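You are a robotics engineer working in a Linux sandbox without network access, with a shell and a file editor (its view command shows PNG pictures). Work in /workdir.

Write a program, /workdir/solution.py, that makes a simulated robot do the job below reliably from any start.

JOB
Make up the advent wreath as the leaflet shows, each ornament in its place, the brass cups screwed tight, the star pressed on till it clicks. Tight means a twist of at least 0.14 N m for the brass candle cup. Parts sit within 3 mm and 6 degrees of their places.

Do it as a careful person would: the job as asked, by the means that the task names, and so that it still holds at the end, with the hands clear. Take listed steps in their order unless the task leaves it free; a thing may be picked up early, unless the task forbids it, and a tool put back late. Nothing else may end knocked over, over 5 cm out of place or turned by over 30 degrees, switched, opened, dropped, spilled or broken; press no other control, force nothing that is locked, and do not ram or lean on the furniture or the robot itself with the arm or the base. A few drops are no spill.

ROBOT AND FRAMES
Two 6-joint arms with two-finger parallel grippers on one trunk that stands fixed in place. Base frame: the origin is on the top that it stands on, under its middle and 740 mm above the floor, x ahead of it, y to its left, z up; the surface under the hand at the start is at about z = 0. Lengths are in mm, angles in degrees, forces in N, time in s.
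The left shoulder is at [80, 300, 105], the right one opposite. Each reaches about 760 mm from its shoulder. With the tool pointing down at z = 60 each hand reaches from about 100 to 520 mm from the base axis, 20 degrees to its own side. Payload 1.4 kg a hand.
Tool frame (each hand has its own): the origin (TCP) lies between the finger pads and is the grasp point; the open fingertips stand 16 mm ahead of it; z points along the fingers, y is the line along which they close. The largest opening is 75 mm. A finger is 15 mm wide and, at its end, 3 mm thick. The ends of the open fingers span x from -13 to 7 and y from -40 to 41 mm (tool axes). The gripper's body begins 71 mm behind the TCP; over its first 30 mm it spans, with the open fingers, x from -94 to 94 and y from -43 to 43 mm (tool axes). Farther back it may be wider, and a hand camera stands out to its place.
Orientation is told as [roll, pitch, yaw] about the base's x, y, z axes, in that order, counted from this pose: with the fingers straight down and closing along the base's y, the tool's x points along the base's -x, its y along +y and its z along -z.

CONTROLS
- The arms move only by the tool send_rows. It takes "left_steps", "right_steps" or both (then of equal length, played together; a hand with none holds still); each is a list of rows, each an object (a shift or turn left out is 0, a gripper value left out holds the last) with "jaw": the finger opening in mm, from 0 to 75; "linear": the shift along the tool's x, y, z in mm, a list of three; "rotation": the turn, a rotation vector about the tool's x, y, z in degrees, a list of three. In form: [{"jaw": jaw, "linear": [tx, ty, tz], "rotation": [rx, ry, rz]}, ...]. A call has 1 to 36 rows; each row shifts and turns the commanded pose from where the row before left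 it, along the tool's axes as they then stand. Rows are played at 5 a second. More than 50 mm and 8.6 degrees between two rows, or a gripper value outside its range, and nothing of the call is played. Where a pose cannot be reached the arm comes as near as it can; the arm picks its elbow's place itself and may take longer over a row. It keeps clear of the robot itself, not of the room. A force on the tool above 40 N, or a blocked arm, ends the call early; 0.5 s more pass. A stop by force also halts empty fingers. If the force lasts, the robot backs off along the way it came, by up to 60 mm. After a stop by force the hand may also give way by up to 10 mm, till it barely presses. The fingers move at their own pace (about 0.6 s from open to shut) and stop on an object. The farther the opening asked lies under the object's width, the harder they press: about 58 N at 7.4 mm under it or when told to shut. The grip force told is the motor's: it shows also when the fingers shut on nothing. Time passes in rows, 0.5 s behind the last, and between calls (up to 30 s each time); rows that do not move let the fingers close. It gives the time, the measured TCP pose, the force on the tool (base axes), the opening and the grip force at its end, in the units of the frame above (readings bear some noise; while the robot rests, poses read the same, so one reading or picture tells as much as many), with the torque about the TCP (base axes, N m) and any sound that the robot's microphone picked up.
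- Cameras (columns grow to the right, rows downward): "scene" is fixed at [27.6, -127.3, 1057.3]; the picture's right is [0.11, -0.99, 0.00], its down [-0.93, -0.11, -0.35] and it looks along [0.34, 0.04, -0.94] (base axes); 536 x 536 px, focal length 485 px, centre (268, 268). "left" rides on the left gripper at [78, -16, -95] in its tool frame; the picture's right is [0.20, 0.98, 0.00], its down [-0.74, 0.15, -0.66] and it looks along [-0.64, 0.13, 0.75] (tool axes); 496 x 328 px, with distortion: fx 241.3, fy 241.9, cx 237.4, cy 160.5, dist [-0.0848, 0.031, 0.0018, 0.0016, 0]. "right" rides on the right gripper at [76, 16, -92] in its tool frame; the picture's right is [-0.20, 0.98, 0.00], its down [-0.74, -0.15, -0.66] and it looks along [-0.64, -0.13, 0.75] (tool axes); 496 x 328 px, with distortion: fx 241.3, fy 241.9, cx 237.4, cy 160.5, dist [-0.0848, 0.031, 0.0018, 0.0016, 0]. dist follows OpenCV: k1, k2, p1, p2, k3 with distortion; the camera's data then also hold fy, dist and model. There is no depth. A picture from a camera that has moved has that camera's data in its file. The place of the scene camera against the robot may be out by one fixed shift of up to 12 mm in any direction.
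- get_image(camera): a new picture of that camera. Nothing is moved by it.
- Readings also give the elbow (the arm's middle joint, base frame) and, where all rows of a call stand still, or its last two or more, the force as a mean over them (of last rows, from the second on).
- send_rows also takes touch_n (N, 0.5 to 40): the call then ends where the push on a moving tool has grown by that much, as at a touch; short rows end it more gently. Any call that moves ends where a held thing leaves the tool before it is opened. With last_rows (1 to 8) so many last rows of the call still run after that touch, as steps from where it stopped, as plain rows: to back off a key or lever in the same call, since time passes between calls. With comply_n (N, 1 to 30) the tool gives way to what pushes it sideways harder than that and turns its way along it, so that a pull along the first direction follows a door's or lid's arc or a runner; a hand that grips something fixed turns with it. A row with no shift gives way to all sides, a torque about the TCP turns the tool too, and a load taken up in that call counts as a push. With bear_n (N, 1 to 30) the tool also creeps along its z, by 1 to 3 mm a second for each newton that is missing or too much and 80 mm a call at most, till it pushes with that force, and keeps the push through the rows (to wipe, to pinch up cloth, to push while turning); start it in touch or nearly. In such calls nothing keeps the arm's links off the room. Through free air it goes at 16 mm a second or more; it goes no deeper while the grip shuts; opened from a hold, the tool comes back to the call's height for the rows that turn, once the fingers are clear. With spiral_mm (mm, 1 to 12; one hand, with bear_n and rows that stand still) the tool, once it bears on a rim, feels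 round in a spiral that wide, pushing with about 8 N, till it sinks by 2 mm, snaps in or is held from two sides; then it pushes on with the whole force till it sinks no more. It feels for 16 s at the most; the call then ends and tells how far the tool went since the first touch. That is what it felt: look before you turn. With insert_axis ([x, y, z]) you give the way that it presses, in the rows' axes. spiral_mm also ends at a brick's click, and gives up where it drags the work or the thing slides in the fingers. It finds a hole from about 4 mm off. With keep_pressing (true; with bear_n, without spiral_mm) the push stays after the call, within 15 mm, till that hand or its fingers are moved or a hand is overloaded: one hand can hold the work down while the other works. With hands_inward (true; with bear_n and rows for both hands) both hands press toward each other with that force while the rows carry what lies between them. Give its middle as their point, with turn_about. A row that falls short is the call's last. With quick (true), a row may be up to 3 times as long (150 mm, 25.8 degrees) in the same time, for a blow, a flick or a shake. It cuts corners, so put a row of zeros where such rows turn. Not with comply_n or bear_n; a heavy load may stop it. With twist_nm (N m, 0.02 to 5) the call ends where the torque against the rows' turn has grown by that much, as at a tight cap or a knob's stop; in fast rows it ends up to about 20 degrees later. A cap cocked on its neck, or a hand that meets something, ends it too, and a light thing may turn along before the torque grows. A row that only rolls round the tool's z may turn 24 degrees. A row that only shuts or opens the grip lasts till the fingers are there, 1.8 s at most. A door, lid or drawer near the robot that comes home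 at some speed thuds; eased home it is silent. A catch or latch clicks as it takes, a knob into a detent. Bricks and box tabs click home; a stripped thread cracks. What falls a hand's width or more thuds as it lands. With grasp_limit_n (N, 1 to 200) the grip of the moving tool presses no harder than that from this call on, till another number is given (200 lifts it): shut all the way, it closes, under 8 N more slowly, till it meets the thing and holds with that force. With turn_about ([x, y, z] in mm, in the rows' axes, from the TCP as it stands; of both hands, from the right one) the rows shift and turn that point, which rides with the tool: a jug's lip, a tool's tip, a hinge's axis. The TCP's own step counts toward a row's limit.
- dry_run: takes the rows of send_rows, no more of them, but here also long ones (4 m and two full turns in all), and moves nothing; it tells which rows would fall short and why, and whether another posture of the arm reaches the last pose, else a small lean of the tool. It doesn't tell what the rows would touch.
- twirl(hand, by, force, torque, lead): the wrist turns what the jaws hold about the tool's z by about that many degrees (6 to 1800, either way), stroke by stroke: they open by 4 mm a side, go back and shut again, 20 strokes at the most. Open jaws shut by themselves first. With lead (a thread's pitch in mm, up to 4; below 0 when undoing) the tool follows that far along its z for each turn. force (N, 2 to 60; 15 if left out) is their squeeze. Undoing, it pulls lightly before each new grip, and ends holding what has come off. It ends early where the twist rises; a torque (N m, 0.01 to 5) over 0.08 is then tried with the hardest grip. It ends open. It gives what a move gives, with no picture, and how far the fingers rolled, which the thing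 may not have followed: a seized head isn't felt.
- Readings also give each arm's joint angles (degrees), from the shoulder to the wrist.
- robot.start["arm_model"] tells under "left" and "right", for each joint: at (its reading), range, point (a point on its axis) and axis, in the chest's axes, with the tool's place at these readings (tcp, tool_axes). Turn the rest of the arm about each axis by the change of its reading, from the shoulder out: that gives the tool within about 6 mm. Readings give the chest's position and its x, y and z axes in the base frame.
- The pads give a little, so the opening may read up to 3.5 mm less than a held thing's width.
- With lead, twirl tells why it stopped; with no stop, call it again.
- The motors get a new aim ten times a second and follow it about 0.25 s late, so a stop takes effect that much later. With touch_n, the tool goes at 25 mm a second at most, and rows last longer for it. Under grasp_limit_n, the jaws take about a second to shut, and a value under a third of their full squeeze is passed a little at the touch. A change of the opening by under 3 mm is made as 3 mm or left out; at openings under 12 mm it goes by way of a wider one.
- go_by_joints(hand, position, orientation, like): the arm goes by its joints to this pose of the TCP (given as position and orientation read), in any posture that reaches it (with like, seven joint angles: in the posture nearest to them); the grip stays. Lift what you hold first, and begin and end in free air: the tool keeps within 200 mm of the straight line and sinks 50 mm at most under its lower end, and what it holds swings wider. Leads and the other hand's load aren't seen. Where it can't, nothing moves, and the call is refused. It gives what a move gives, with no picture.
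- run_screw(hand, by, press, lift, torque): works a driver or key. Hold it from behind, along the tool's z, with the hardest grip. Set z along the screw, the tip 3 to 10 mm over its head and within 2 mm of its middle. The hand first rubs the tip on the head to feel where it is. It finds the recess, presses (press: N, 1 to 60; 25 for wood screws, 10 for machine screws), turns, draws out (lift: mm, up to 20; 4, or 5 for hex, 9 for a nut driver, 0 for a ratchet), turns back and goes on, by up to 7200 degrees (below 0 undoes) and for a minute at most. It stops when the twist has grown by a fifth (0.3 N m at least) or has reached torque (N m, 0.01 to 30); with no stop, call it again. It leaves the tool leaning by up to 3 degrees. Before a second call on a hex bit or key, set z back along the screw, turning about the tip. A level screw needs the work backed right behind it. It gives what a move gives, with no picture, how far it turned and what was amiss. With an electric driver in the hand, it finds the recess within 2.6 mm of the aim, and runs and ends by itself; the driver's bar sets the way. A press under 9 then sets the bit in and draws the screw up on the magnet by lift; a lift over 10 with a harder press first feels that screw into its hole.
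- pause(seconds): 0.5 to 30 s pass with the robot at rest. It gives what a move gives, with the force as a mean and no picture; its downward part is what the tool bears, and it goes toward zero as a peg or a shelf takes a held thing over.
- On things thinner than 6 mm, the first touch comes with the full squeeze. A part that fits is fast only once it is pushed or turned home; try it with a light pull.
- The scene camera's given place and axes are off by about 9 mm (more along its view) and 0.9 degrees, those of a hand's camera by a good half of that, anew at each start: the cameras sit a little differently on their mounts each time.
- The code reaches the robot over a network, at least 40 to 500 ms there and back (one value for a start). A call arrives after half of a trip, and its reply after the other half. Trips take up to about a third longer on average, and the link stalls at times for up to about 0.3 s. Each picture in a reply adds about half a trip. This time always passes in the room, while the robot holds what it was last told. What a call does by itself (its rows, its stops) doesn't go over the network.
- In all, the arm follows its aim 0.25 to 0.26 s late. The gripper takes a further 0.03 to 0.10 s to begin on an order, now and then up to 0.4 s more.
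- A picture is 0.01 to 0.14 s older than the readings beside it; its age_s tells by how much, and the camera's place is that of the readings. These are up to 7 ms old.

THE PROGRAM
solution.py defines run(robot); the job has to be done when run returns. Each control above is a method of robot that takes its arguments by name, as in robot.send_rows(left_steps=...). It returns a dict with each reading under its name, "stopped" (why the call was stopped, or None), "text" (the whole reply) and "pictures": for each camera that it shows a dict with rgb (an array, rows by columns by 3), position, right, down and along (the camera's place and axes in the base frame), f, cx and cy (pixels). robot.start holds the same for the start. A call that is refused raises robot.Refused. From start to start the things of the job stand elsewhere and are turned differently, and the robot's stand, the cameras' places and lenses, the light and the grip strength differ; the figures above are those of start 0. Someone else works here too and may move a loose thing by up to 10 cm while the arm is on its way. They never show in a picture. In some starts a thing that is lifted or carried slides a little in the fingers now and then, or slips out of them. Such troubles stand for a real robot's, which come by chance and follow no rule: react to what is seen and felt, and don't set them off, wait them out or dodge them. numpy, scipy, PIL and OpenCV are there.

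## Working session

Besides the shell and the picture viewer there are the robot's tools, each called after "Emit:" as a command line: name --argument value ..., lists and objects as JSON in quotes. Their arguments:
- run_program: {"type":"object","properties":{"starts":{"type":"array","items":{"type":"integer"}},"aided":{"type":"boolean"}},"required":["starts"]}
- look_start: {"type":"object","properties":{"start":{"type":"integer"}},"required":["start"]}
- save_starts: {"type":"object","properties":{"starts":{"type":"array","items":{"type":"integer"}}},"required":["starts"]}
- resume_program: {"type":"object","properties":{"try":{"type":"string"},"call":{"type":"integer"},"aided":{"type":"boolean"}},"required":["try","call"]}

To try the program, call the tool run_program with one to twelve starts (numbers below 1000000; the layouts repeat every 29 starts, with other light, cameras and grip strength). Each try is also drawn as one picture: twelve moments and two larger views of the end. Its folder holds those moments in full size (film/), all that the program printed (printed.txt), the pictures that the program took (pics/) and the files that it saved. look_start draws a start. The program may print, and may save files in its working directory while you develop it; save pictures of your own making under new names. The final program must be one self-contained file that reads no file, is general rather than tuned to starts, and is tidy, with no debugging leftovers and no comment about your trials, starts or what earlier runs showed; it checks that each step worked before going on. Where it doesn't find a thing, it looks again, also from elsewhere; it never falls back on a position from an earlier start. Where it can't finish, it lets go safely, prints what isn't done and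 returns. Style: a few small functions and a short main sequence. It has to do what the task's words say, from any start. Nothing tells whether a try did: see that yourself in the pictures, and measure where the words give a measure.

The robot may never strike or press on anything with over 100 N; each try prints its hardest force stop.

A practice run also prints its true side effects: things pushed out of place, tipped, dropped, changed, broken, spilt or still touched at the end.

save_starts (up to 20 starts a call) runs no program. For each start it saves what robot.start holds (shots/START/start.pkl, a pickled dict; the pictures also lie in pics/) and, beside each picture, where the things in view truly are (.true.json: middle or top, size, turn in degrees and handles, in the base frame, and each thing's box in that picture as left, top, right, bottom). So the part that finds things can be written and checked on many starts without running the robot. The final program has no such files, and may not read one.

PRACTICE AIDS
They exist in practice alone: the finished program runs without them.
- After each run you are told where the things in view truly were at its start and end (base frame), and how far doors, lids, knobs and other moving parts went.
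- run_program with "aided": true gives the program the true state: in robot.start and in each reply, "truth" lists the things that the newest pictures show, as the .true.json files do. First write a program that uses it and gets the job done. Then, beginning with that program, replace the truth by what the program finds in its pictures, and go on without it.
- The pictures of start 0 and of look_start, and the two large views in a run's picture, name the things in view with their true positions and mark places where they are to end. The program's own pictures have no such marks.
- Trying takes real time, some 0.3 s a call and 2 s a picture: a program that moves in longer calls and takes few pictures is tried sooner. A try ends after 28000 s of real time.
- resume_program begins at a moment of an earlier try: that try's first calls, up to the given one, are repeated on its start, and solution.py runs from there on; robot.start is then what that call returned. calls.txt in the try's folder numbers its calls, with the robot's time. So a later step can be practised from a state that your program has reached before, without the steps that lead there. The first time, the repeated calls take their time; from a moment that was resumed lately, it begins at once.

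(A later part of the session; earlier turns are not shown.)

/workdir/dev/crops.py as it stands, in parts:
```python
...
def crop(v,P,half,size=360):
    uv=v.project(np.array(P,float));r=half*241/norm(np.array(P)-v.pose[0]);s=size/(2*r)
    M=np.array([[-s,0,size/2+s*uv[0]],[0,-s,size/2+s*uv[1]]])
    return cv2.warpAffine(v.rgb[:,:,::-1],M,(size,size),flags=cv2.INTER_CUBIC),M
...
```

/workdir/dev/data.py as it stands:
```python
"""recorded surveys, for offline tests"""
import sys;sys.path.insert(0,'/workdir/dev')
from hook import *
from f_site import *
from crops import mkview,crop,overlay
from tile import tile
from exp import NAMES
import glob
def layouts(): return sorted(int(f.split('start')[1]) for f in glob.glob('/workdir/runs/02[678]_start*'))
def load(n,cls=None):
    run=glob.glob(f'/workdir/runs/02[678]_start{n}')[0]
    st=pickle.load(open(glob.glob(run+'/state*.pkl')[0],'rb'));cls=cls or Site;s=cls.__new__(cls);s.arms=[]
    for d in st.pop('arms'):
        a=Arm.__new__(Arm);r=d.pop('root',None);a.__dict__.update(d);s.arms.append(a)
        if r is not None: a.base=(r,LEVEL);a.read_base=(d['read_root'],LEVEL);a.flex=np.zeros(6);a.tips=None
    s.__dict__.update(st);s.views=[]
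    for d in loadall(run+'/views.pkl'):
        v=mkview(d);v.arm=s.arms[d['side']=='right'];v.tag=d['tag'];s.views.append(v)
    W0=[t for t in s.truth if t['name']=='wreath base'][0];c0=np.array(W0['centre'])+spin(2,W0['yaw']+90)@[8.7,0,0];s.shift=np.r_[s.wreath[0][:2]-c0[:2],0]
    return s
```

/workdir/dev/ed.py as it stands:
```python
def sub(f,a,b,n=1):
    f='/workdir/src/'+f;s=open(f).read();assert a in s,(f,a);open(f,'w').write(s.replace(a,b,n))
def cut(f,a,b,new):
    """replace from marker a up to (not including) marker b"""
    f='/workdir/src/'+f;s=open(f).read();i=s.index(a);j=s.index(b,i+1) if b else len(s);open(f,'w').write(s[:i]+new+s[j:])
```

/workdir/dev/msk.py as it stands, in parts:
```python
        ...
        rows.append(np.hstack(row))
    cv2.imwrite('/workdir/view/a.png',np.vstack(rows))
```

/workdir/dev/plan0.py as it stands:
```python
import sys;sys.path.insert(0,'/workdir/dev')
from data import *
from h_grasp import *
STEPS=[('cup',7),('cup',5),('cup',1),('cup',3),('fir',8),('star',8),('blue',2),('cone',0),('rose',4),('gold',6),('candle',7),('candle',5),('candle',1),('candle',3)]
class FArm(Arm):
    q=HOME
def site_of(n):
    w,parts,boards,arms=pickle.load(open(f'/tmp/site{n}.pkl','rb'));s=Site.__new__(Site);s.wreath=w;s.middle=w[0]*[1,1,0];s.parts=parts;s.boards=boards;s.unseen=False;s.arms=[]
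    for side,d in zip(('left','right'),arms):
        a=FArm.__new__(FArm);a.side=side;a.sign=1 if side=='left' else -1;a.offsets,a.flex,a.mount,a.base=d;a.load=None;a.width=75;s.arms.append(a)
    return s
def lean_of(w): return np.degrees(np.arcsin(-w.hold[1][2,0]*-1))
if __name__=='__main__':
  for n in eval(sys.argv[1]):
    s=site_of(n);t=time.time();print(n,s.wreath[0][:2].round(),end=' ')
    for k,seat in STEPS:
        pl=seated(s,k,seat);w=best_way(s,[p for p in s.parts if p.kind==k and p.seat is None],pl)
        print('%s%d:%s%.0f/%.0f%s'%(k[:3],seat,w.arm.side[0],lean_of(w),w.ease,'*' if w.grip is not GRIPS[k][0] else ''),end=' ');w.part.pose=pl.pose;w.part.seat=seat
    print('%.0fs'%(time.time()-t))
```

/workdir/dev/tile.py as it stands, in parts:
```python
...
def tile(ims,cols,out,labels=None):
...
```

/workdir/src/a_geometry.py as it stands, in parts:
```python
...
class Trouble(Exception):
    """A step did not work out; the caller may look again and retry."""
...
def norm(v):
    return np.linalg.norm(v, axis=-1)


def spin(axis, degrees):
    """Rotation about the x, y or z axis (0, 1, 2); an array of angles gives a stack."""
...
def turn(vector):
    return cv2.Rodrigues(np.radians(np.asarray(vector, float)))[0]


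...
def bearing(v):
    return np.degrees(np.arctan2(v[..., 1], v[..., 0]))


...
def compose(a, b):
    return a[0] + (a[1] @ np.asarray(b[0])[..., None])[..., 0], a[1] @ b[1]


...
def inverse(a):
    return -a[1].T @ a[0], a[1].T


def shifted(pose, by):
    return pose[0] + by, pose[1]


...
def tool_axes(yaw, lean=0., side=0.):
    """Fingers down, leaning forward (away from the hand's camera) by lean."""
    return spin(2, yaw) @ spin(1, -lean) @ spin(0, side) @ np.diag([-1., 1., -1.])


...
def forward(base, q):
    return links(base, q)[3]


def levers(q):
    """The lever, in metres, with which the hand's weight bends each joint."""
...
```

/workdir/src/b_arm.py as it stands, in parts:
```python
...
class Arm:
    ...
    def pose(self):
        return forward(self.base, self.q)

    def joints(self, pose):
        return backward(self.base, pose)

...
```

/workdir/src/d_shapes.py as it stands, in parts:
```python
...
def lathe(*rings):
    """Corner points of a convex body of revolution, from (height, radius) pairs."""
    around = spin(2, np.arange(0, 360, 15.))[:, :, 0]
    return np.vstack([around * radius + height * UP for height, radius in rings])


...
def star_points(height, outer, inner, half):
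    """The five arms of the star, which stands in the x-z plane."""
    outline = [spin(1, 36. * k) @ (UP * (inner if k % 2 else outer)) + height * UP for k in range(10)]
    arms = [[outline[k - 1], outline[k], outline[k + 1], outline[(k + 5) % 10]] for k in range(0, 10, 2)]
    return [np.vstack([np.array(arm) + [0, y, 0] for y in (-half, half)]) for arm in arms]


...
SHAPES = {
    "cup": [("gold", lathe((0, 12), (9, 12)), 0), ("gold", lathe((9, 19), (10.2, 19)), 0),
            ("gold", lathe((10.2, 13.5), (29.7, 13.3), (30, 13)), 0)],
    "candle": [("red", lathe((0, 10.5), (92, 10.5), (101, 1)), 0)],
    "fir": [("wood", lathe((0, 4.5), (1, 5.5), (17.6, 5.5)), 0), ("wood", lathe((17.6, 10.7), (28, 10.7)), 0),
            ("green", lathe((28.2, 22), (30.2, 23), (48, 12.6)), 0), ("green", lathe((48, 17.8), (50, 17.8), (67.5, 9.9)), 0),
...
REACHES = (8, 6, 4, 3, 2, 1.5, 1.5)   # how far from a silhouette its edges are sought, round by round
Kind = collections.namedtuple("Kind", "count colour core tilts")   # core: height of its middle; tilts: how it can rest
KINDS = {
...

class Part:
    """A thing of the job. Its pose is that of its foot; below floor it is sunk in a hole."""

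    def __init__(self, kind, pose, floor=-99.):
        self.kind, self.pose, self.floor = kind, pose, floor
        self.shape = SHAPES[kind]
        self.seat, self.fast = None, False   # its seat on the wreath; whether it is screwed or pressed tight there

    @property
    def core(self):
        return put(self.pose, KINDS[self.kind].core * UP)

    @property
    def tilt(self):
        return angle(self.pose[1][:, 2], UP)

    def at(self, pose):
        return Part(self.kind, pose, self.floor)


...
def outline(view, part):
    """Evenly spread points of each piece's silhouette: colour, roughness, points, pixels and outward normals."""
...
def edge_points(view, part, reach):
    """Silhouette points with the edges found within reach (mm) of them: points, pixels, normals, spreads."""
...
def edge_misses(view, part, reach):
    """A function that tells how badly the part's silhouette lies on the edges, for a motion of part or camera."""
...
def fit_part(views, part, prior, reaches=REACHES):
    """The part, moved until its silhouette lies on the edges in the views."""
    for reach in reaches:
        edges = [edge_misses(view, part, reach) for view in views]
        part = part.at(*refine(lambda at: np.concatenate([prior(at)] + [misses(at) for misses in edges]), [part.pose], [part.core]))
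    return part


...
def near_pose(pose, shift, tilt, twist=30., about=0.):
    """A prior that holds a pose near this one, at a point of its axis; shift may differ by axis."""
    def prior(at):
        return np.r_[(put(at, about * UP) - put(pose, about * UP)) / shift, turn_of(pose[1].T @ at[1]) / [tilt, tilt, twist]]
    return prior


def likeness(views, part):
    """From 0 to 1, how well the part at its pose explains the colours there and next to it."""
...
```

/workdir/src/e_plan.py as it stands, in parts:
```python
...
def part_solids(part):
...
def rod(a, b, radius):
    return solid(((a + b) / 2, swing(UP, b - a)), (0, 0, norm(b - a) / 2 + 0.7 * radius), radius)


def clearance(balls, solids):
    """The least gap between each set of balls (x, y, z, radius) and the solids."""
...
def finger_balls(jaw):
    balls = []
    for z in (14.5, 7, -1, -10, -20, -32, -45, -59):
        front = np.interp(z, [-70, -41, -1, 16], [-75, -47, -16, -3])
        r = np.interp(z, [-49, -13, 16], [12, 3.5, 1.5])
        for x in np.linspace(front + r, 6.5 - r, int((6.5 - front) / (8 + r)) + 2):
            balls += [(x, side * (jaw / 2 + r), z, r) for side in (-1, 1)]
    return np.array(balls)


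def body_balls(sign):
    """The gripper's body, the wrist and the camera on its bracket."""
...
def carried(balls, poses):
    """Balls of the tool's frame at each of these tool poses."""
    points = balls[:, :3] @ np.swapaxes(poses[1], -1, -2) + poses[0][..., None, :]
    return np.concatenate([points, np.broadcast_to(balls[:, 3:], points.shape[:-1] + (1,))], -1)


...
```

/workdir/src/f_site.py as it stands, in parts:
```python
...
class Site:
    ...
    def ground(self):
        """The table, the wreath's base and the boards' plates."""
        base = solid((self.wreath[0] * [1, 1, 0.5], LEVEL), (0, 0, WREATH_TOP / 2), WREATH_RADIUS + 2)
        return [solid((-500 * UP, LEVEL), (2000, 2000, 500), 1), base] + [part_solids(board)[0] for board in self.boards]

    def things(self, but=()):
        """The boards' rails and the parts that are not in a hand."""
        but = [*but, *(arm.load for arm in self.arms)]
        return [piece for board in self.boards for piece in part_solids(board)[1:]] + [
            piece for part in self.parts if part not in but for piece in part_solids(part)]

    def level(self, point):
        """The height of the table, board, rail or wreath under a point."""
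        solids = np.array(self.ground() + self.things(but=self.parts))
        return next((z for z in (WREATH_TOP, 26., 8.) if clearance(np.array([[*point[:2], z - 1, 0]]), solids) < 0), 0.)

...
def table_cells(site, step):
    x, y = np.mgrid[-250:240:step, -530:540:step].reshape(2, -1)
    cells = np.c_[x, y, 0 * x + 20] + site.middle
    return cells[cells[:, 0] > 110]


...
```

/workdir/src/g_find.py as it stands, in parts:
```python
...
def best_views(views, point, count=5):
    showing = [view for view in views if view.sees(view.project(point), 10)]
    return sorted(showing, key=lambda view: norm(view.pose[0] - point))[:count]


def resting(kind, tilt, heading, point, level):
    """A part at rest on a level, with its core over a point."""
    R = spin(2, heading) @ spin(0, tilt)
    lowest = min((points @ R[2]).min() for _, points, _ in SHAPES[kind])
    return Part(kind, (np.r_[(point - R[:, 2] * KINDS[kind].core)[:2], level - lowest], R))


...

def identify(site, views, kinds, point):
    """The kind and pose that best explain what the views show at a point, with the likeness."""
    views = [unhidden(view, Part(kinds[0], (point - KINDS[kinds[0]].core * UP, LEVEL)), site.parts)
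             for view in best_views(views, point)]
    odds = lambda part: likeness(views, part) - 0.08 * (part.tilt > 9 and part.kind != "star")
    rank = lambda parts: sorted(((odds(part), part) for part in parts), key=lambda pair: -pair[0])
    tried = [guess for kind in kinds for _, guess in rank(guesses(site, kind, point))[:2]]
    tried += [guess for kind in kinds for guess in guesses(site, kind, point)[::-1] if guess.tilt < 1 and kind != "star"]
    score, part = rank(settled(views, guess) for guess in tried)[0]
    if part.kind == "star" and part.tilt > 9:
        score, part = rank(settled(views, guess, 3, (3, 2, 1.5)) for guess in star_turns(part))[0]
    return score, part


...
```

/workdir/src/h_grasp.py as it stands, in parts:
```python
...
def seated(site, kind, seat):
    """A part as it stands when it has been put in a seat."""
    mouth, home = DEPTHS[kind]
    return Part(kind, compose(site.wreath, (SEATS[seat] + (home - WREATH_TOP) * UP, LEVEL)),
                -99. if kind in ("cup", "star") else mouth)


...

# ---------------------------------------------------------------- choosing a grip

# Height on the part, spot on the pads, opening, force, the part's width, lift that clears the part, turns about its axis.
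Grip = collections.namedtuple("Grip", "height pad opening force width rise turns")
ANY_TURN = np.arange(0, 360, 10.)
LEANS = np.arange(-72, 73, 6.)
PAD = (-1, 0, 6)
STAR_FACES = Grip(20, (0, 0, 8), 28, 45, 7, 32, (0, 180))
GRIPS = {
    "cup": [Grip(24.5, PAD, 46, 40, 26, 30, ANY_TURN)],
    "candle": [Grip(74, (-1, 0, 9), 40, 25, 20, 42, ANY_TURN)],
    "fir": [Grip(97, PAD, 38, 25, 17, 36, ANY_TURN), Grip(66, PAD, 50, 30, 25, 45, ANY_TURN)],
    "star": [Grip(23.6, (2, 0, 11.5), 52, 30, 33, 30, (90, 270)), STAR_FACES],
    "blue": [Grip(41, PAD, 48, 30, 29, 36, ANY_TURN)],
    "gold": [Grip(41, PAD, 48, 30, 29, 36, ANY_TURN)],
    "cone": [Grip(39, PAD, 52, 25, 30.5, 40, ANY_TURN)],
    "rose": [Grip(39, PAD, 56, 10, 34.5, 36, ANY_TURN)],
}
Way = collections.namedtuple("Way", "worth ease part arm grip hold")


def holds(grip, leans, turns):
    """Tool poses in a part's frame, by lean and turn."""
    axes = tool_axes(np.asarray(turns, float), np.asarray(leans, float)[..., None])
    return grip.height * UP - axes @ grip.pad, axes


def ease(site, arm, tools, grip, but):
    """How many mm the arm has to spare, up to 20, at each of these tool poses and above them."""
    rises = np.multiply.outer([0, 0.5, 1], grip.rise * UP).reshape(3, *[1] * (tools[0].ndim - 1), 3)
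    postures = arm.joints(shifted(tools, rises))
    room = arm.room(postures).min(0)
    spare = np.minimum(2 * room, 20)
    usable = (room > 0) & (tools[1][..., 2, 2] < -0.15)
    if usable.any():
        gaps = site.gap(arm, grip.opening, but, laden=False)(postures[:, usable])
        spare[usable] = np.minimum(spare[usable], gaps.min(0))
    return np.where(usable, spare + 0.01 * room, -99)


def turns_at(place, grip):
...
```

```bash
cd /workdir; python - <<'E'
import sys;sys.path.insert(0,'dev')
from ed import *
sub('g_find.py','''    odds = lambda part: likeness(views, part) - 0.08 * (part.tilt > 9 and part.kind != "star")
''','''    odds = lambda part: likeness(views, part) - max(adrift(site, part) - 3, 0) / 40
''')
sub('g_find.py','def identify(','''def adrift(site, part):
    """How far a part floats above, or is sunk in, what it would rest on."""
    lowest = min(put(part.pose, points)[:, 2].min() for _, points, _ in part.shape)
    if part.floor > 0:
        return abs(lowest - part.floor + 18)
    return max(-lowest, lowest - site.level(part.core))


def identify(''')
sub('h_grasp.py','np.arange(-72, 73, 6.)','np.arange(-108, 109, 6.)')
E
sed -i 's/def lean_of(w): .*/def lean_of(w): return np.degrees(np.arctan2(-w.hold[1][2,0]*-1,-w.hold[1][2,2]))/' dev/plan0.py
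export OMP_NUM_THREADS=1; (python dev/det.py "layouts()[:5]" > /tmp/a.txt 2>&1 & python dev/det.py "layouts()[5:]" > /tmp/b.txt 2>&1; wait); cat /tmp/a.txt /tmp/b.txt | grep -v "^rms 0"
cat > dev/plan1.py <<'E'
from plan0 import *
for n in layouts():
    s=site_of(n)
    cups=[p for p in s.parts if p.kind=='cup']
    for c,k in zip(cups,(1,3,5,7)): c.pose=seated(s,'cup',k).pose
    for kind in ('fir','star'):
        p=[p for p in s.parts if p.kind==kind][0];pl=seated(s,kind,8)
        if p.tilt>5:
            print(n,kind,p.core.round(),'tilt %.0f'%p.tilt,'axis %.0f'%bearing(p.pose[1][:,2]),'x tilt %.0f'%np.degrees(np.arcsin(p.pose[1][2,0])))
            a=s.arms[1]
            for g in GRIPS[kind][:1 if kind=='star' else 2]:
                th=ease(s,a,compose(pl.pose,holds(g,LEANS,ANY_TURN)),g,[pl]).max(1);he=ease(s,a,compose(p.pose,holds(g,LEANS,g.turns)),g,[p]).max(1)
                m=abs(LEANS)>=42
                print('   ',' '.join('%4d'%x for x in LEANS[m]));print('   ',' '.join('%4d'%x for x in he[m]));print('   ',' '.join('%4d'%x for x in th[m]))
        p.pose=pl.pose
E
cd dev; python plan1.py
```

```text
rms [1.2 0.8 1.7] star[-2 -2 4|94/97 0.87]<0>   candle board [-1. -0.] 0.2   trimmings board [-1. -1.] -0.2
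rms [2.  0.8 1.1] star[-2 -1 3|89/90 0.93]<0>   candle board [-2. -0.] 0.1   trimmings board [-2. -1.] 0.0
rms [0.8 0.7 0.9] star[-1 -2 1|113/114 0.90]<-1> cone[-1 -1 1|0/0 0.59]   candle board [-1.  0.] 0.1   trimmings board [-1. -1.] -0.1
rms [1.7 1.5 1.3] cand[0 0 1|0/0 0.61] star[-2 -2 1|93/90 0.91]<0> rose[1 -0 1|0/0 0.75] cone[5 5 -4|66/0 0.72]   candle board [-0. -0.] -0.0   trimmings board [-1. -1.] -0.1
rms [0.3 0.6 1.1] star[-0 -1 0|0/0 0.90]<0> cone[0 -1 -0|0/0 0.75]   candle board [-0.  0.] 0.0   trimmings board [-1. -0.] 0.3
rms [1.2 1.3 1.6] cone[1 -3 -3|0/0 0.72] fir[-4 -1 4|0/0 0.79] star[1 -0 1|90/97 0.92]<2>   candle board [-1.  1.] -0.3   trimmings board [-0. -1.] -0.4
rms [1.  0.8 1.4] star[0 -1 1|98/97 0.89]<0>   candle board [-1.  1.] -0.1   trimmings board [-1. -1.] -0.1
rms [0.8 0.6 1.3] star[-0 -1 0|114/114 0.96]<0>   candle board [-0.  0.] 0.5   trimmings board [-1. -1.] -0.2
rms [1.2 1.1 1.2] cup[-1 2 1|30/35 0.96] cone[-0 0 0|0/0 0.73] rose[-1 1 -3|0/0 0.87] blue[-2 -0 -0|0/0 0.69] star[-1 -1 0|94/97 0.91]<0>   candle board [-1.  1.] 0.0   trimmings board [-2. -0.] -0.2
rms [1.2 0.9 1.6] star[-1 -1 3|95/97 0.96]<0>   candle board [-1.  1.] -0.0   trimmings board [-1. -0.] -0.1
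0 star [ 398. -374.   18.] tilt 95 axis -112 x tilt 21
    -108 -102  -96  -90  -84  -78  -72  -66  -60  -54  -48  -42   42   48   54   60   66   72   78   84   90   96  102  108
       0    0    0    0    0    0    0    0    0    0    0  -11  -29  -14   -4   -2   -2    0    0    0    0    0    0    0
     -99  -99  -99  -99  -99   16   20   20   20   20   20   20   20   20   20   20   20   20   20  -99  -99  -99  -99  -99
1 star [ 412. -360.   15.] tilt 89 axis 97 x tilt -3
    -108 -102  -96  -90  -84  -78  -72  -66  -60  -54  -48  -42   42   48   54   60   66   72   78   84   90   96  102  108
       2    4    8   11   10    9    8    8    7    7   -2  -17  -16  -10    2    4    5    6    8   10   10   10    9    8
     -99  -99  -99  -99  -99   16   20   20   20   20   20   20   20   20   20   20   20   20   20  -99  -99  -99  -99  -99
2 star [ 392. -464.   13.] tilt 113 axis -92 x tilt 4
    -108 -102  -96  -90  -84  -78  -72  -66  -60  -54  -48  -42   42   48   54   60   66   72   78   84   90   96  102  108
      11    9    2  -99  -99  -99  -99  -99  -99  -99  -99  -99  -99  -99  -99  -99  -99  -99  -99  -10    8   12   12   13
     -99  -99  -99  -99  -99   20   20   20   20   20   20   20   20   20   20   20   20   20   20  -99  -99  -99  -99  -99
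5 star [ 444. -250.   13.] tilt 94 axis -173 x tilt 10
    -108 -102  -96  -90  -84  -78  -72  -66  -60  -54  -48  -42   42   48   54   60   66   72   78   84   90   96  102  108
     -99  -10    0   10   13   13    8    1    0   -2  -10  -17  -99  -99  -99  -99  -99  -99  -99  -99  -99  -99  -99  -99
     -99  -99  -99  -99  -99   20   20   20   20   20   20   20   20   20   20   20   20   20   20  -99  -99  -99  -99  -99
14 star [ 497. -144.    7.] tilt 90 axis 124 x tilt 3
    -108 -102  -96  -90  -84  -78  -72  -66  -60  -54  -48  -42   42   48   54   60   66   72   78   84   90   96  102  108
     -99  -99  -99  -99   -7   -2    2    5    5    5    4   -5  -10    0    1    2    3    4    5    7    9    4  -99  -99
     -99  -99  -99  -99  -99   14   20   20   20   20   14   10   20   20   20   20   20   20   20  -99  -99  -99  -99  -99
17 star [ 533. -465.    7.] tilt 98 axis 74 x tilt -2
    -108 -102  -96  -90  -84  -78  -72  -66  -60  -54  -48  -42   42   48   54   60   66   72   78   84   90   96  102  108
     -99  -99  -19  -29  -29  -29  -29  -99  -99  -99  -99  -99  -99  -99  -99  -99  -99  -31  -24  -20  -17   -8    1    2
     -99  -99  -99  -99  -99   20   20   20   20   20   20   20   20   20   20   20   20   20   20  -99  -99  -99  -99  -99
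23 star [ 407. -407.   12.] tilt 115 axis -26 x tilt -1
    -108 -102  -96  -90  -84  -78  -72  -66  -60  -54  -48  -42   42   48   54   60   66   72   78   84   90   96  102  108
     -99  -99  -99  -99  -99  -99  -99  -99  -99  -99  -99  -99  -99  -99  -99  -99  -99  -99  -99  -99  -99  -99    0    0
     -99  -99  -99  -99  -99   20   20   20   20   20   20   20   20   20   20   20   20   20   20  -99  -99  -99  -99  -99
24 fir [ 551. -369.   17.] tilt 104 axis 13 x tilt -2
    -108 -102  -96  -90  -84  -78  -72  -66  -60  -54  -48  -42   42   48   54   60   66   72   78   84   90   96  102  108
     -43  -99  -99  -99  -99  -99  -99  -99  -99  -99  -99  -99  -99  -99  -99  -99  -99  -99  -99  -99  -99  -46  -46  -31
     -99  -99  -99  -99  -99   -2    6   14   20   20   20   20   20   20   20   20   20    9   -5  -99  -99  -99  -99  -99
    -108 -102  -96  -90  -84  -78  -72  -66  -60  -54  -48  -42   42   48   54   60   66   72   78   84   90   96  102  108
     -43  -99  -99  -99  -99  -99  -99  -99  -99  -99  -99  -99  -99  -99  -99  -99  -99  -99  -99  -99  -99  -40  -20   -4
     -99  -99  -99  -99  -99  -25  -14   -5    0    4    9   16   20   20   20   11   -1  -10  -15  -99  -99  -99  -99  -99
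24 star [ 509. -218.    6.] tilt 94 axis 94 x tilt 5
    -108 -102  -96  -90  -84  -78  -72  -66  -60  -54  -48  -42   42   48   54   60   66   72   78   84   90   96  102  108
       0    1    3    3    0  -99  -99  -99  -99  -99  -99  -99  -99  -99  -99  -99  -99  -99  -99  -99  -99    1    2    1
     -99  -99  -99  -99  -99   16   20   20   20   20   20   20   20   20   20   20   20   20   20  -99  -99  -99  -99  -99
25 star [ 461. -200.    9.] tilt 95 axis 39 x tilt -5
    -108 -102  -96  -90  -84  -78  -72  -66  -60  -54  -48  -42   42   48   54   60   66   72   78   84   90   96  102  108
     -99  -99  -99  -99  -99  -99  -99  -99  -99  -99  -99  -99  -99  -99  -99  -99  -99  -99  -99  -99  -20  -15   -6    3
     -99  -99  -99  -99  -99   19   20   20   20   20   20   20   20   20   20   20   20   20   20  -99  -99  -99  -99  -99
```

```bash
cd /workdir; python - <<'E'
import sys;sys.path.insert(0,'dev')
from ed import *
sub('e_plan.py','(14.5, 7, -1,','(13.6, 7, -1,')
cut('h_grasp.py','# ---------------------------------------------------------------- choosing a grip',None,'''# ---------------------------------------------------------------- choosing a grip

# Height on the part; depth on the pads; opening; force; the part's width; the lift that clears the part;
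# turns about the part's axis that give the same grip; slant about the star's middle, to another pair of its points.
ANY_TURN = tuple(range(0, 360, 10))
Grip = collections.namedtuple("Grip", "height depth opening force width rise turns slant", defaults=(ANY_TURN, 0))
STAR_FACES = Grip(20, 8, 28, 45, 7, 32, (0, 180))
GRIPS = {
    "cup": [Grip(24.5, 6, 46, 40, 26, 30), Grip(4.5, 11.5, 44, 30, 23.5, 30)],
    "candle": [Grip(74, 9, 40, 25, 20, 42), Grip(55, 9, 40, 25, 20, 42)],
    "fir": [Grip(97, 6, 38, 25, 18.5, 36), Grip(66, 6, 52, 30, 30, 45)],
    "star": [STAR_FACES] + [Grip(23.6, 12.5, 48, 30, 33, 30, (90, 270), slant) for slant in (0, 72, 144)],
    "blue": [Grip(41, 6, 48, 30, 29, 36)],
    "gold": [Grip(41, 6, 48, 30, 29, 36)],
    "cone": [Grip(39, 6, 52, 25, 30.5, 40)],
    "rose": [Grip(39, 6, 56, 10, 34.5, 36)],
}
LEANS = np.arange(-180, 180, 6.)
Way = collections.namedtuple("Way", "worth spare part arm grip hold")


def holds(grip, leans, turns):
    """Tool poses in a part's frame, by lean and turn."""
    axes = tool_axes(0, np.asarray(leans, float)[..., None])
    slanted = compose((18 * UP, spin(0, grip.slant)), ((grip.height - 18) * UP - axes @ [0, 0, grip.depth], axes))
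    return compose((0 * UP, spin(2, np.asarray(turns, float))), slanted)


def ease(site, arm, part, grip, tools):
    """How many mm the arm has to spare, up to 20, at each of these tool poses on a part and above them."""
    rises = np.multiply.outer([0, 0.5, 1], grip.rise * UP).reshape(3, *[1] * (tools[0].ndim - 1), 3)
    postures, upward = arm.joints(shifted(tools, rises)), tools[1][..., 2, :]
    room, lean = arm.room(postures).min(0), np.degrees(np.arctan2(-upward[..., 0], -upward[..., 2]))
    spare = np.minimum(2 * room, 20 - 0.12 * abs(lean - 12))
    usable = (room > 0) & (abs(lean) < 100) & (abs(upward[..., 1]) < 0.6)
    if usable.any():
        body = carried(body_balls(arm.sign), (tools[0][usable], tools[1][usable]))
        gaps = site.gap(arm, grip.opening, [part], laden=False)(postures[:, usable]).min(0)
        spare[usable] = np.min([spare[usable], gaps, clearance(body, np.array(part_solids(part))) + 5], axis=0)
    return np.where(usable, spare + 0.01 * room, -99)


def turns_at(place, grip):
    return ANY_TURN if place.tilt < 1 else grip.turns


def chances(site, part, turning=False):
    """The ease of every hold on a part, by arm and grip; turning, if the part may be put there at any turn."""
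    return {(arm, grip): ease(site, arm, part, grip, compose(part.pose, holds(
        grip, LEANS, turns_at(part, grip) if turning else grip.turns))) for arm in site.arms for grip in GRIPS[part.kind]}


def best_way(part, here, there):
    """The hold that suits best both where a part is and where it is to go."""
    ways = []
    for arm, grip in here:
        taking, leaving = here[arm, grip], there[arm, grip].max(1, keepdims=True)
        spare = np.minimum(taking, leaving)
        worth = np.where(spare > 4, spare + 0.2 * (taking + leaving) - 2 * GRIPS[part.kind].index(grip), spare - 20)
        lean, turned = np.unravel_index(worth.argmax(), worth.shape)
        hold = [x[0] for x in holds(grip, LEANS[lean], [grip.turns[turned]])]
        ways.append(Way(worth.max(), spare[lean, turned], part, arm, grip, hold))
    return max(ways, key=lambda way: way.worth)


def free_spots(site, count):
    """Clear places on the table, well apart from each other and not far from the robot."""
    cells = table_cells(site, 20) * [1, 1, 0]
    solids = np.array(site.room() + site.ground()[1:] + site.things() + [rod(a.root * [1, 1, 0], a.root, 110) for a in site.arms])
    clear = clearance(np.c_[cells, 0 * cells[:, 0]][:, None] + [0, 0, 6, 0], solids)
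    worth = np.minimum(clear, 75) - 0.15 * abs(np.min([norm(cells - arm.root) for arm in site.arms], axis=0) - 340)
    for _ in range(count):
        best = worth.argmax()
        yield cells[best], clear[best]
        worth[norm(cells - cells[best]) < 90] = -999


def resting_places(site, kind):
    """Poses in which a part can be put down for a while, spot by spot."""
    for spot, clear in free_spots(site, 10):
        if clear > 0.6 * KINDS[kind].core + 25:
            yield [resting(kind, tilt, heading, spot, 0) for tilt in KINDS[kind].stable
                   for heading in (range(0, 360, 30) if tilt else [0])]


def plan_way(site, parts, goal):
    """The way to take one of the parts, and where to: the goal or, if that is awkward, a place to take it anew."""
    there, heres = chances(site, goal, True), [chances(site, part) for part in parts]
    direct = max((best_way(part, here, there) for part, here in zip(parts, heres)), key=lambda way: way.worth)
    plans = [(direct.spare + 2, direct, goal)]
    for places in resting_places(site, goal.kind):
        if max(plan[0] for plan in plans) > 7:
            break
        for place in places:
            between = chances(site, place)
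            onward = best_way(place, between, there)
            way = max((best_way(part, here, between) for part, here in zip(parts, heres)), key=lambda way: way.worth)
            plans.append((min(way.spare, onward.spare - 3) + 0.05 * onward.worth, way, place))
    _, way, place = max(plans, key=lambda plan: plan[0])
    if way.spare < 1:
        raise Trouble(f"no hand can get at the {goal.kind}")
    return way, place
''')
cut('d_shapes.py','Kind = collections','\n\nclass Part','''# How many there are; main colour; height of the middle; the tilts at which it can rest, and those at which it rests safely.
Kind = collections.namedtuple("Kind", "count colour core tilts stable")
KINDS = {
    "cup": Kind(4, "gold", 15, (0, 30, 52, 106, 180), (0, 106)),
    "candle": Kind(4, "red", 50, (0, 90), (0, 90)),
    "fir": Kind(1, "green", 50, (0, 103), (103,)),
    "star": Kind(1, "gold", 17, (0, 97), (97,)),
    "blue": Kind(1, "blue", 41, (0, 73), (73,)),
    "gold": Kind(1, "gold", 41, (0, 73), (73,)),
    "cone": Kind(1, "cone", 38, (0, 73), (73,)),
    "rose": Kind(1, "pink", 39, (0, 73), (73,)),
}
''')
E
python - <<'E'
s=open('/workdir/dev/plan0.py').read()
i=s.index("        pl=seated(s,k,seat)");j=s.index("    print('%.0fs'")
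s=s[:i]+'''        pl=seated(s,k,seat);print('%s%d'%(k[:3],seat),end='')
        for _ in range(3):
            try: w,to=plan_way(s,[p for p in s.parts if p.kind==k and p.seat is None],pl)
            except Trouble as e: print(' FAIL',end=' ');break
            print(':%s%.0f/%.0f%s'%(w.arm.side[0],lean_of(w),w.spare,'*'*GRIPS[k].index(w.grip)),end='');w.part.pose=to.pose
            if to is pl: w.part.seat=seat;print(end=' ');break
            print('>%s'%to.core[:2].round(),end='')
'''+s[j:]
s=s.replace("np.arctan2(-w.hold[1][2,0]*-1,","np.arctan2(-w.hold[1][2,0],")
open('/workdir/dev/plan0.py','w').write(s)
E
export OMP_NUM_THREADS=1; (python dev/plan0.py "layouts()[:5]" > /tmp/a.txt 2>&1 & python dev/plan0.py "layouts()[5:]" > /tmp/b.txt 2>&1; wait); cat /tmp/a.txt /tmp/b.txt
```

```text
0 [373. -26.] cup7:r30/18 cup5:l18/19 cup1:l12/19 cup3:l12/20 fir8:r18/19 sta8 FAIL blu2:r30/18 con0:r30/16 ros4:r42/15 gol6:r30/18 can7:l36/17 can5:l24/19 can1:l24/19 can3:l18/19 23s
1 [364.  39.] cup7:l18/20 cup5:l12/20 cup1:l12/20 cup3:l12/20 fir8:r18/19 sta8:r78/12* blu2:r30/16 con0:r42/11 ros4:r-0/10 gol6:r30/18 can7:l24/19 can5:l18/19 can1:l18/19 can3:l12/20 17s
2 [298. -50.] cup7:r18/20 cup5:l12/20 cup1:l6/19 cup3:l-0/19 fir8:r12/20 sta8:r96/5*** blu2:r12/16 con0:r-0/11 ros4:r-0/10 gol6:r30/18 can7:l30/18 can5:l18/19 can1:l18/19 can3:l12/20 18s
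5 [322. -65.] cup7:r12/20 cup5:l12/20 cup1:l12/20 cup3:l36/2 fir8:r18/19 sta8:r-78/9* blu2:r-72/7>[ 232. -575.]:r48/16 con0:r42/4 ros4:r42/9 gol6:r12/16 can7:l36/17 can5:l24/19 can1:l18/19 can3:l12/20 62s
6 [286. -83.] cup7:r12/20 cup5:l12/20 cup1:l12/20 cup3:l30/13 fir8:r12/20 sta8:r12/13 blu2:r30/18 con0:r-0/11 ros4:r-0/10 gol6:r30/18 can7:r24/19 can5:l24/19 can1:l18/19 can3:l12/20 19s
14 [348. 115.] cup7:l12/20 cup5:l12/20 cup1:l18/19 cup3:l30/18 fir8:r30/18 sta8:r78/12* blu2:l42/16 con0:r42/11 ros4:r42/10 gol6:r30/18 can7:l18/19 can5:l18/19 can1:l18/19 can3:l12/20 14s
17 [ 347. -103.] cup7:r12/20 cup5:l24/19 cup1:l18/19 cup3:l36/13 fir8:r18/19 sta8:r-72/6*** blu2:r24/17 con0:r-0/11 ros4:r-0/10 gol6:r30/18 can7:r30/18 can5:l30/18 can1:l24/19 can3:l18/19 18s
23 [ 282. -107.] cup7:r12/20 cup5:r12/20 cup1:l12/20 cup3:l12/20 fir8:r12/20 sta8:r114/11***>[ 192. -597.]:r78/12* blu2:r30/16 con0:r42/11 ros4:r42/9 gol6:r24/16 can7:r24/19 can5:r30/18 can1:l24/19 can3:l18/19 21s
24 [364.  39.] cup7:l18/20 cup5:l12/20 cup1:l12/20 cup3:l24/19 fir8:r144/13*>[174.  89.]:l60/7* sta8:r108/7*>[ 334. -471.]:r78/12* blu2:r36/17 con0:r42/11 ros4:r42/10 gol6:r12/16 can7:l24/19 can5:l18/19 can1:l18/19 can3:l12/20 43s
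25 [324.  97.] cup7:l12/20 cup5:l12/20 cup1:l-6/18 cup3:l36/17 fir8:r24/19 sta8:r-96/10***>[154. -13.]:r78/12* blu2:r54/13 con0:r42/11 ros4:r42/10 gol6:r30/18 can7:l18/19 can5:l12/20 can1:l12/20 can3:l12/20 19s
```

```bash
cd /workdir; python - <<'E'
import sys;sys.path.insert(0,'dev')
from ed import *
sub('h_grasp.py','def ease(site, arm, part, grip, tools):','def ease(site, arm, part, grip, tools, jaw):')
sub('h_grasp.py','site.gap(arm, grip.opening, [part], laden=False)','site.gap(arm, jaw, [part], laden=False)')
cut('h_grasp.py','def chances(','def best_way','''def chances(site, part, leaving=False):
    """The ease of every hold, by arm and grip, for taking a part or for leaving it there at any turn."""
    table = {}
    for arm, grip in itertools.product(site.arms, GRIPS[part.kind]):
        turns, jaw = (turns_at(part, grip), grip.width + LOOSE) if leaving else (grip.turns, grip.opening)
        table[arm, grip] = ease(site, arm, part, grip, compose(part.pose, holds(grip, LEANS, turns)), jaw)
    return table


''')
sub('h_grasp.py','LEANS = np.arange(-180, 180, 6.)\n','LEANS = np.arange(-180, 180, 6.)\nLOOSE = 12.   # how far the fingers open to let go\n')
sub('h_grasp.py','''    cells = table_cells(site, 20) * [1, 1, 0]
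''','''    cells = table_cells(site, 20) * [1, 1, 0]
    cells = cells[abs(cells - site.middle)[:, 1] < 470]
''')
E
cat > dev/plan2.py <<'E'
from plan0 import *
ims=[]
for n in (0,2,5,23):
    s=site_of(n);p=[p for p in s.parts if p.kind=='star'][0];L=load(n);b=s.boards[1]
    print(n,p.core,put(inverse(b.pose),p.core),'lowest',min(put(p.pose,x)[:,2].min() for _,x,_ in p.shape),[t for t in L.truth if 'star' in t['name']][0])
    for v in best_views([v for v in L.views if v.tag=='survey'],p.core,4): ims.append(crop(v,p.core,40,280)[0])
    for (a,g),e in chances(s,p).items():
        if a.sign<0: print('   ',g.slant,e.max().round(1),LEANS[e.max(1).argmax()],end='')
    print()
tile(ims,4,'/workdir/view/a.png')
E
cd dev; python plan2.py
```

```text
0 [ 397.93 -374.04   18.19] [ 33.83 -75.13  18.19] lowest 7.7687989538150575 {'name': 'tree star', 'centre': [399.0, -375.0, 14.0], 'size': [34.0, 14.0, 36.0], 'yaw': -23.0, 'tilt': 97, 'foot_top_z': [5.0, 23.0]}
    0 -99.0 -180.0    0 -0.2 -96.0    72 -99.0 -180.0    144 -0.5 84.0
2 [ 391.94 -463.62   12.71] [  78.44 -113.04   12.71] lowest 1.6025297377923415 {'name': 'tree star', 'centre': [393.0, -463.0, 11.0], 'size': [34.0, 14.0, 36.0], 'yaw': -2.0, 'tilt': 114, 'foot_top_z': [-3.0, 25.0]}
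    0 -99.0 -180.0    0 13.0 -114.0    72 -99.0 -180.0    144 16.9 -72.0
5 [ 443.56 -249.81   13.46] [ 80.39 100.16  13.46] lowest 6.254976538636477 {'name': 'tree star', 'centre': [445.0, -249.0, 12.0], 'size': [34.0, 14.0, 36.0], 'yaw': -84.0, 'tilt': 90, 'foot_top_z': [5.0, 19.0]}
    0 -99.0 -180.0    0 14.9 -84.0    72 11.4 102.0    144 15.6 102.0
23 [ 406.66 -406.65   11.9 ] [92.65  2.36 11.9 ] lowest 0.2530359214852993 {'name': 'tree star', 'centre': [408.0, -398.0, 11.0], 'size': [34.0, 14.0, 36.0], 'yaw': 66.0, 'tilt': 114, 'foot_top_z': [-3.0, 25.0]}
    0 -99.0 -180.0    0 -1.8 102.0    72 -2.5 -132.0    144 13.9 -66.0
```

View /workdir/view/a.png

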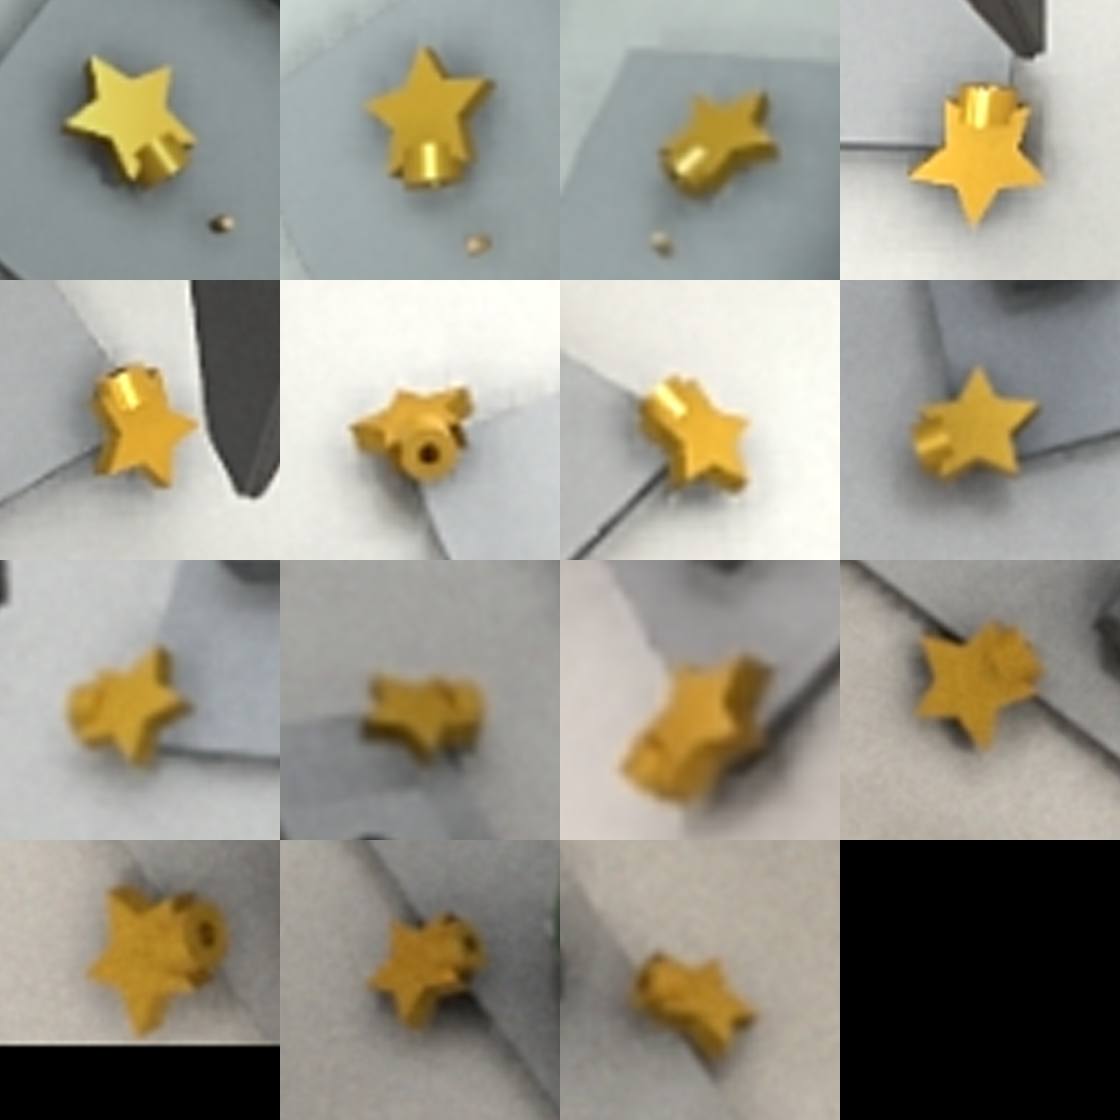

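```bash
cd /workdir; cat > dev/star0.py <<'E'
from plan0 import *
import d_shapes
def ov(v,p,half=30,size=300):
    im,M=crop(v,p.core,half,size);T=lambda q:tuple(np.round((M@[q[0],q[1],1])*16).astype(int))
    for _,_,P,px,n in outline(v,p):
        for q in px: cv2.circle(im,T(q),14,(255,0,0),-1,cv2.LINE_AA,4)
    for q in edge_points(v,p,2)[1]: cv2.circle(im,T(q),14,(255,0,255),-1,cv2.LINE_AA,4)
    return im
S={}
for n in (0,17,24,25,1,2,5,23,14):
    s=site_of(n);p=[p for p in s.parts if p.kind=='star'][0];L=load(n);V=[v for v in L.views if v.tag=='survey']
    for v in V:
        a=s.arms[v.arm.sign<0];v.pose=compose(forward(a.base,v.d['joints']+a.offsets+a.flex*levers(v.d['joints'])),a.mount)
    S[n]=s,p,best_views(V,p.core,5),[t for t in L.truth if 'star' in t['name']][0]
def flat(n):
    s,p,V,t=S[n];g=resting('star',t['tilt'],bearing(p.pose[1][:,2])+90,p.core,s.level(p.core));return g
if __name__=='__main__':
  ims=[]
  for n in (0,17,24):
    s,p,V,t=S[n];g=flat(n);f=fit_part(V,g,near_pose(g.pose,[5,5,3],.3,.3,17));print(n,f.core-g.core)
    ims+=[ov(v,f) for v in V[:3]]
  tile(ims,3,'/workdir/view/a.png')
  for outer,inner,half,sl,sr in ((18,8.5,4,10,7),(18,8,4,10,7),(18,9,4,10,7),(17.5,8.5,4,10,7),(18,8.5,3.5,10,7),(18,8.5,4.5,10,7),(18,8.5,4,12,7),(18,8.5,4,10,7.5),(18,7.5,4,10,7)):
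    SHAPES['star']=[("gold",lathe((0,sr),(sl,sr)),0)]+[("gold",a,0) for a in star_points(18,outer,inner,half)];o=[];c=0
    for n in S:
        s,p,V,t=S[n];g=Part('star',flat(n).pose);g.pose=shifted(g.pose,p.core-g.core);f=fit_part(V,g,near_pose(g.pose,[5,5,4],12,30,17))
        o.append('%4.0f/%3.0f/%4.1f'%(np.degrees(np.arcsin(f.pose[1][2,0])),f.tilt-t['tilt'],put(f.pose,18*UP)[2]-t['centre'][2]));r=np.concatenate([edge_misses(v,f,2)() for v in V]);c+=np.mean(r**2)
    print((outer,inner,half,sl,sr),'%.3f'%c,' '.join(o))
E
cd dev; OMP_NUM_THREADS=1 python star0.py
```

```text
0 [ 0.25 -0.01  3.03]
17 [ 0.09 -0.16  0.37]
24 [ 0.17  0.14 -0.21]
(18, 8.5, 4, 10, 7) 3.175   18/ -1/ 3.6   -2/  1/ 0.7    3/ -3/ 0.3   -6/ -1/ 3.0   -3/ -1/ 3.0    4/ -1/ 1.3    2/  2/-0.1   -1/  1/ 0.5    3/ -6/ 0.6
(18, 8, 4, 10, 7) 3.348   10/ -2/ 4.0   -3/  3/ 1.1    1/ -2/ 0.1   -6/  1/ 3.1   -0/ -3/ 3.3    4/ -1/ 1.2    3/  2/ 0.2   -0/  1/ 0.5   -2/ -4/ 0.5
(18, 9, 4, 10, 7) 3.126  -10/ -1/ 3.1    3/  2/ 0.7    4/ -1/ 0.2   -6/ -4/ 3.7   -4/ -1/ 2.9    3/ -1/ 1.4    0/  2/-0.3   -1/  1/ 0.6    3/ -3/ 0.4
(17.5, 8.5, 4, 10, 7) 3.157    2/ -2/ 3.7    1/  0/ 0.8    1/ -3/ 0.2    1/ -4/ 3.9   -0/ -2/ 3.2    4/ -0/ 1.3    2/  2/-0.1   -0/  2/ 0.4    3/ -3/ 0.5
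(18, 8.5, 3.5, 10, 7) 3.190   11/ -2/ 4.0   -1/  0/ 1.0   -0/ -4/ 0.5   -5/ -3/ 4.2   -2/ -3/ 3.4    3/ -0/ 1.4   -0/  2/ 0.1   -1/  0/ 0.7    1/ -2/ 0.6
(18, 8.5, 4.5, 10, 7) 3.233  -11/ -2/ 3.3    3/  1/ 1.1    5/ -3/ 0.3   -6/ -2/ 3.6   -5/ -1/ 3.0    4/ -1/ 1.3    4/  3/ 0.1   -0/  0/ 0.5    1/ -4/ 0.3
(18, 8.5, 4, 12, 7) 3.208   17/ -0/ 3.6   -2/  1/ 0.6    3/ -3/ 0.3   -5/ -3/ 3.7   -3/ -1/ 3.0    3/ -2/ 1.2    3/  2/-0.0   -1/  1/ 0.5    3/ -6/ 0.8
(18, 8.5, 4, 10, 7.5) 3.119   18/ -1/ 3.7   -1/  1/ 0.9    3/ -2/ 0.2   -6/ -1/ 3.0   -3/ -2/ 2.8    3/  0/ 1.3    1/  1/-0.2   -0/  2/ 0.4    2/ -7/ 0.6
(18, 7.5, 4, 10, 7) 3.502    3/ -3/ 4.2    2/  2/ 1.6    0/ -4/ 0.2   -6/  3/ 2.8   -5/ -4/ 3.6    3/  1/ 1.3   -2/  2/-0.0   -1/  1/ 0.5   -2/ -4/ 0.4
```

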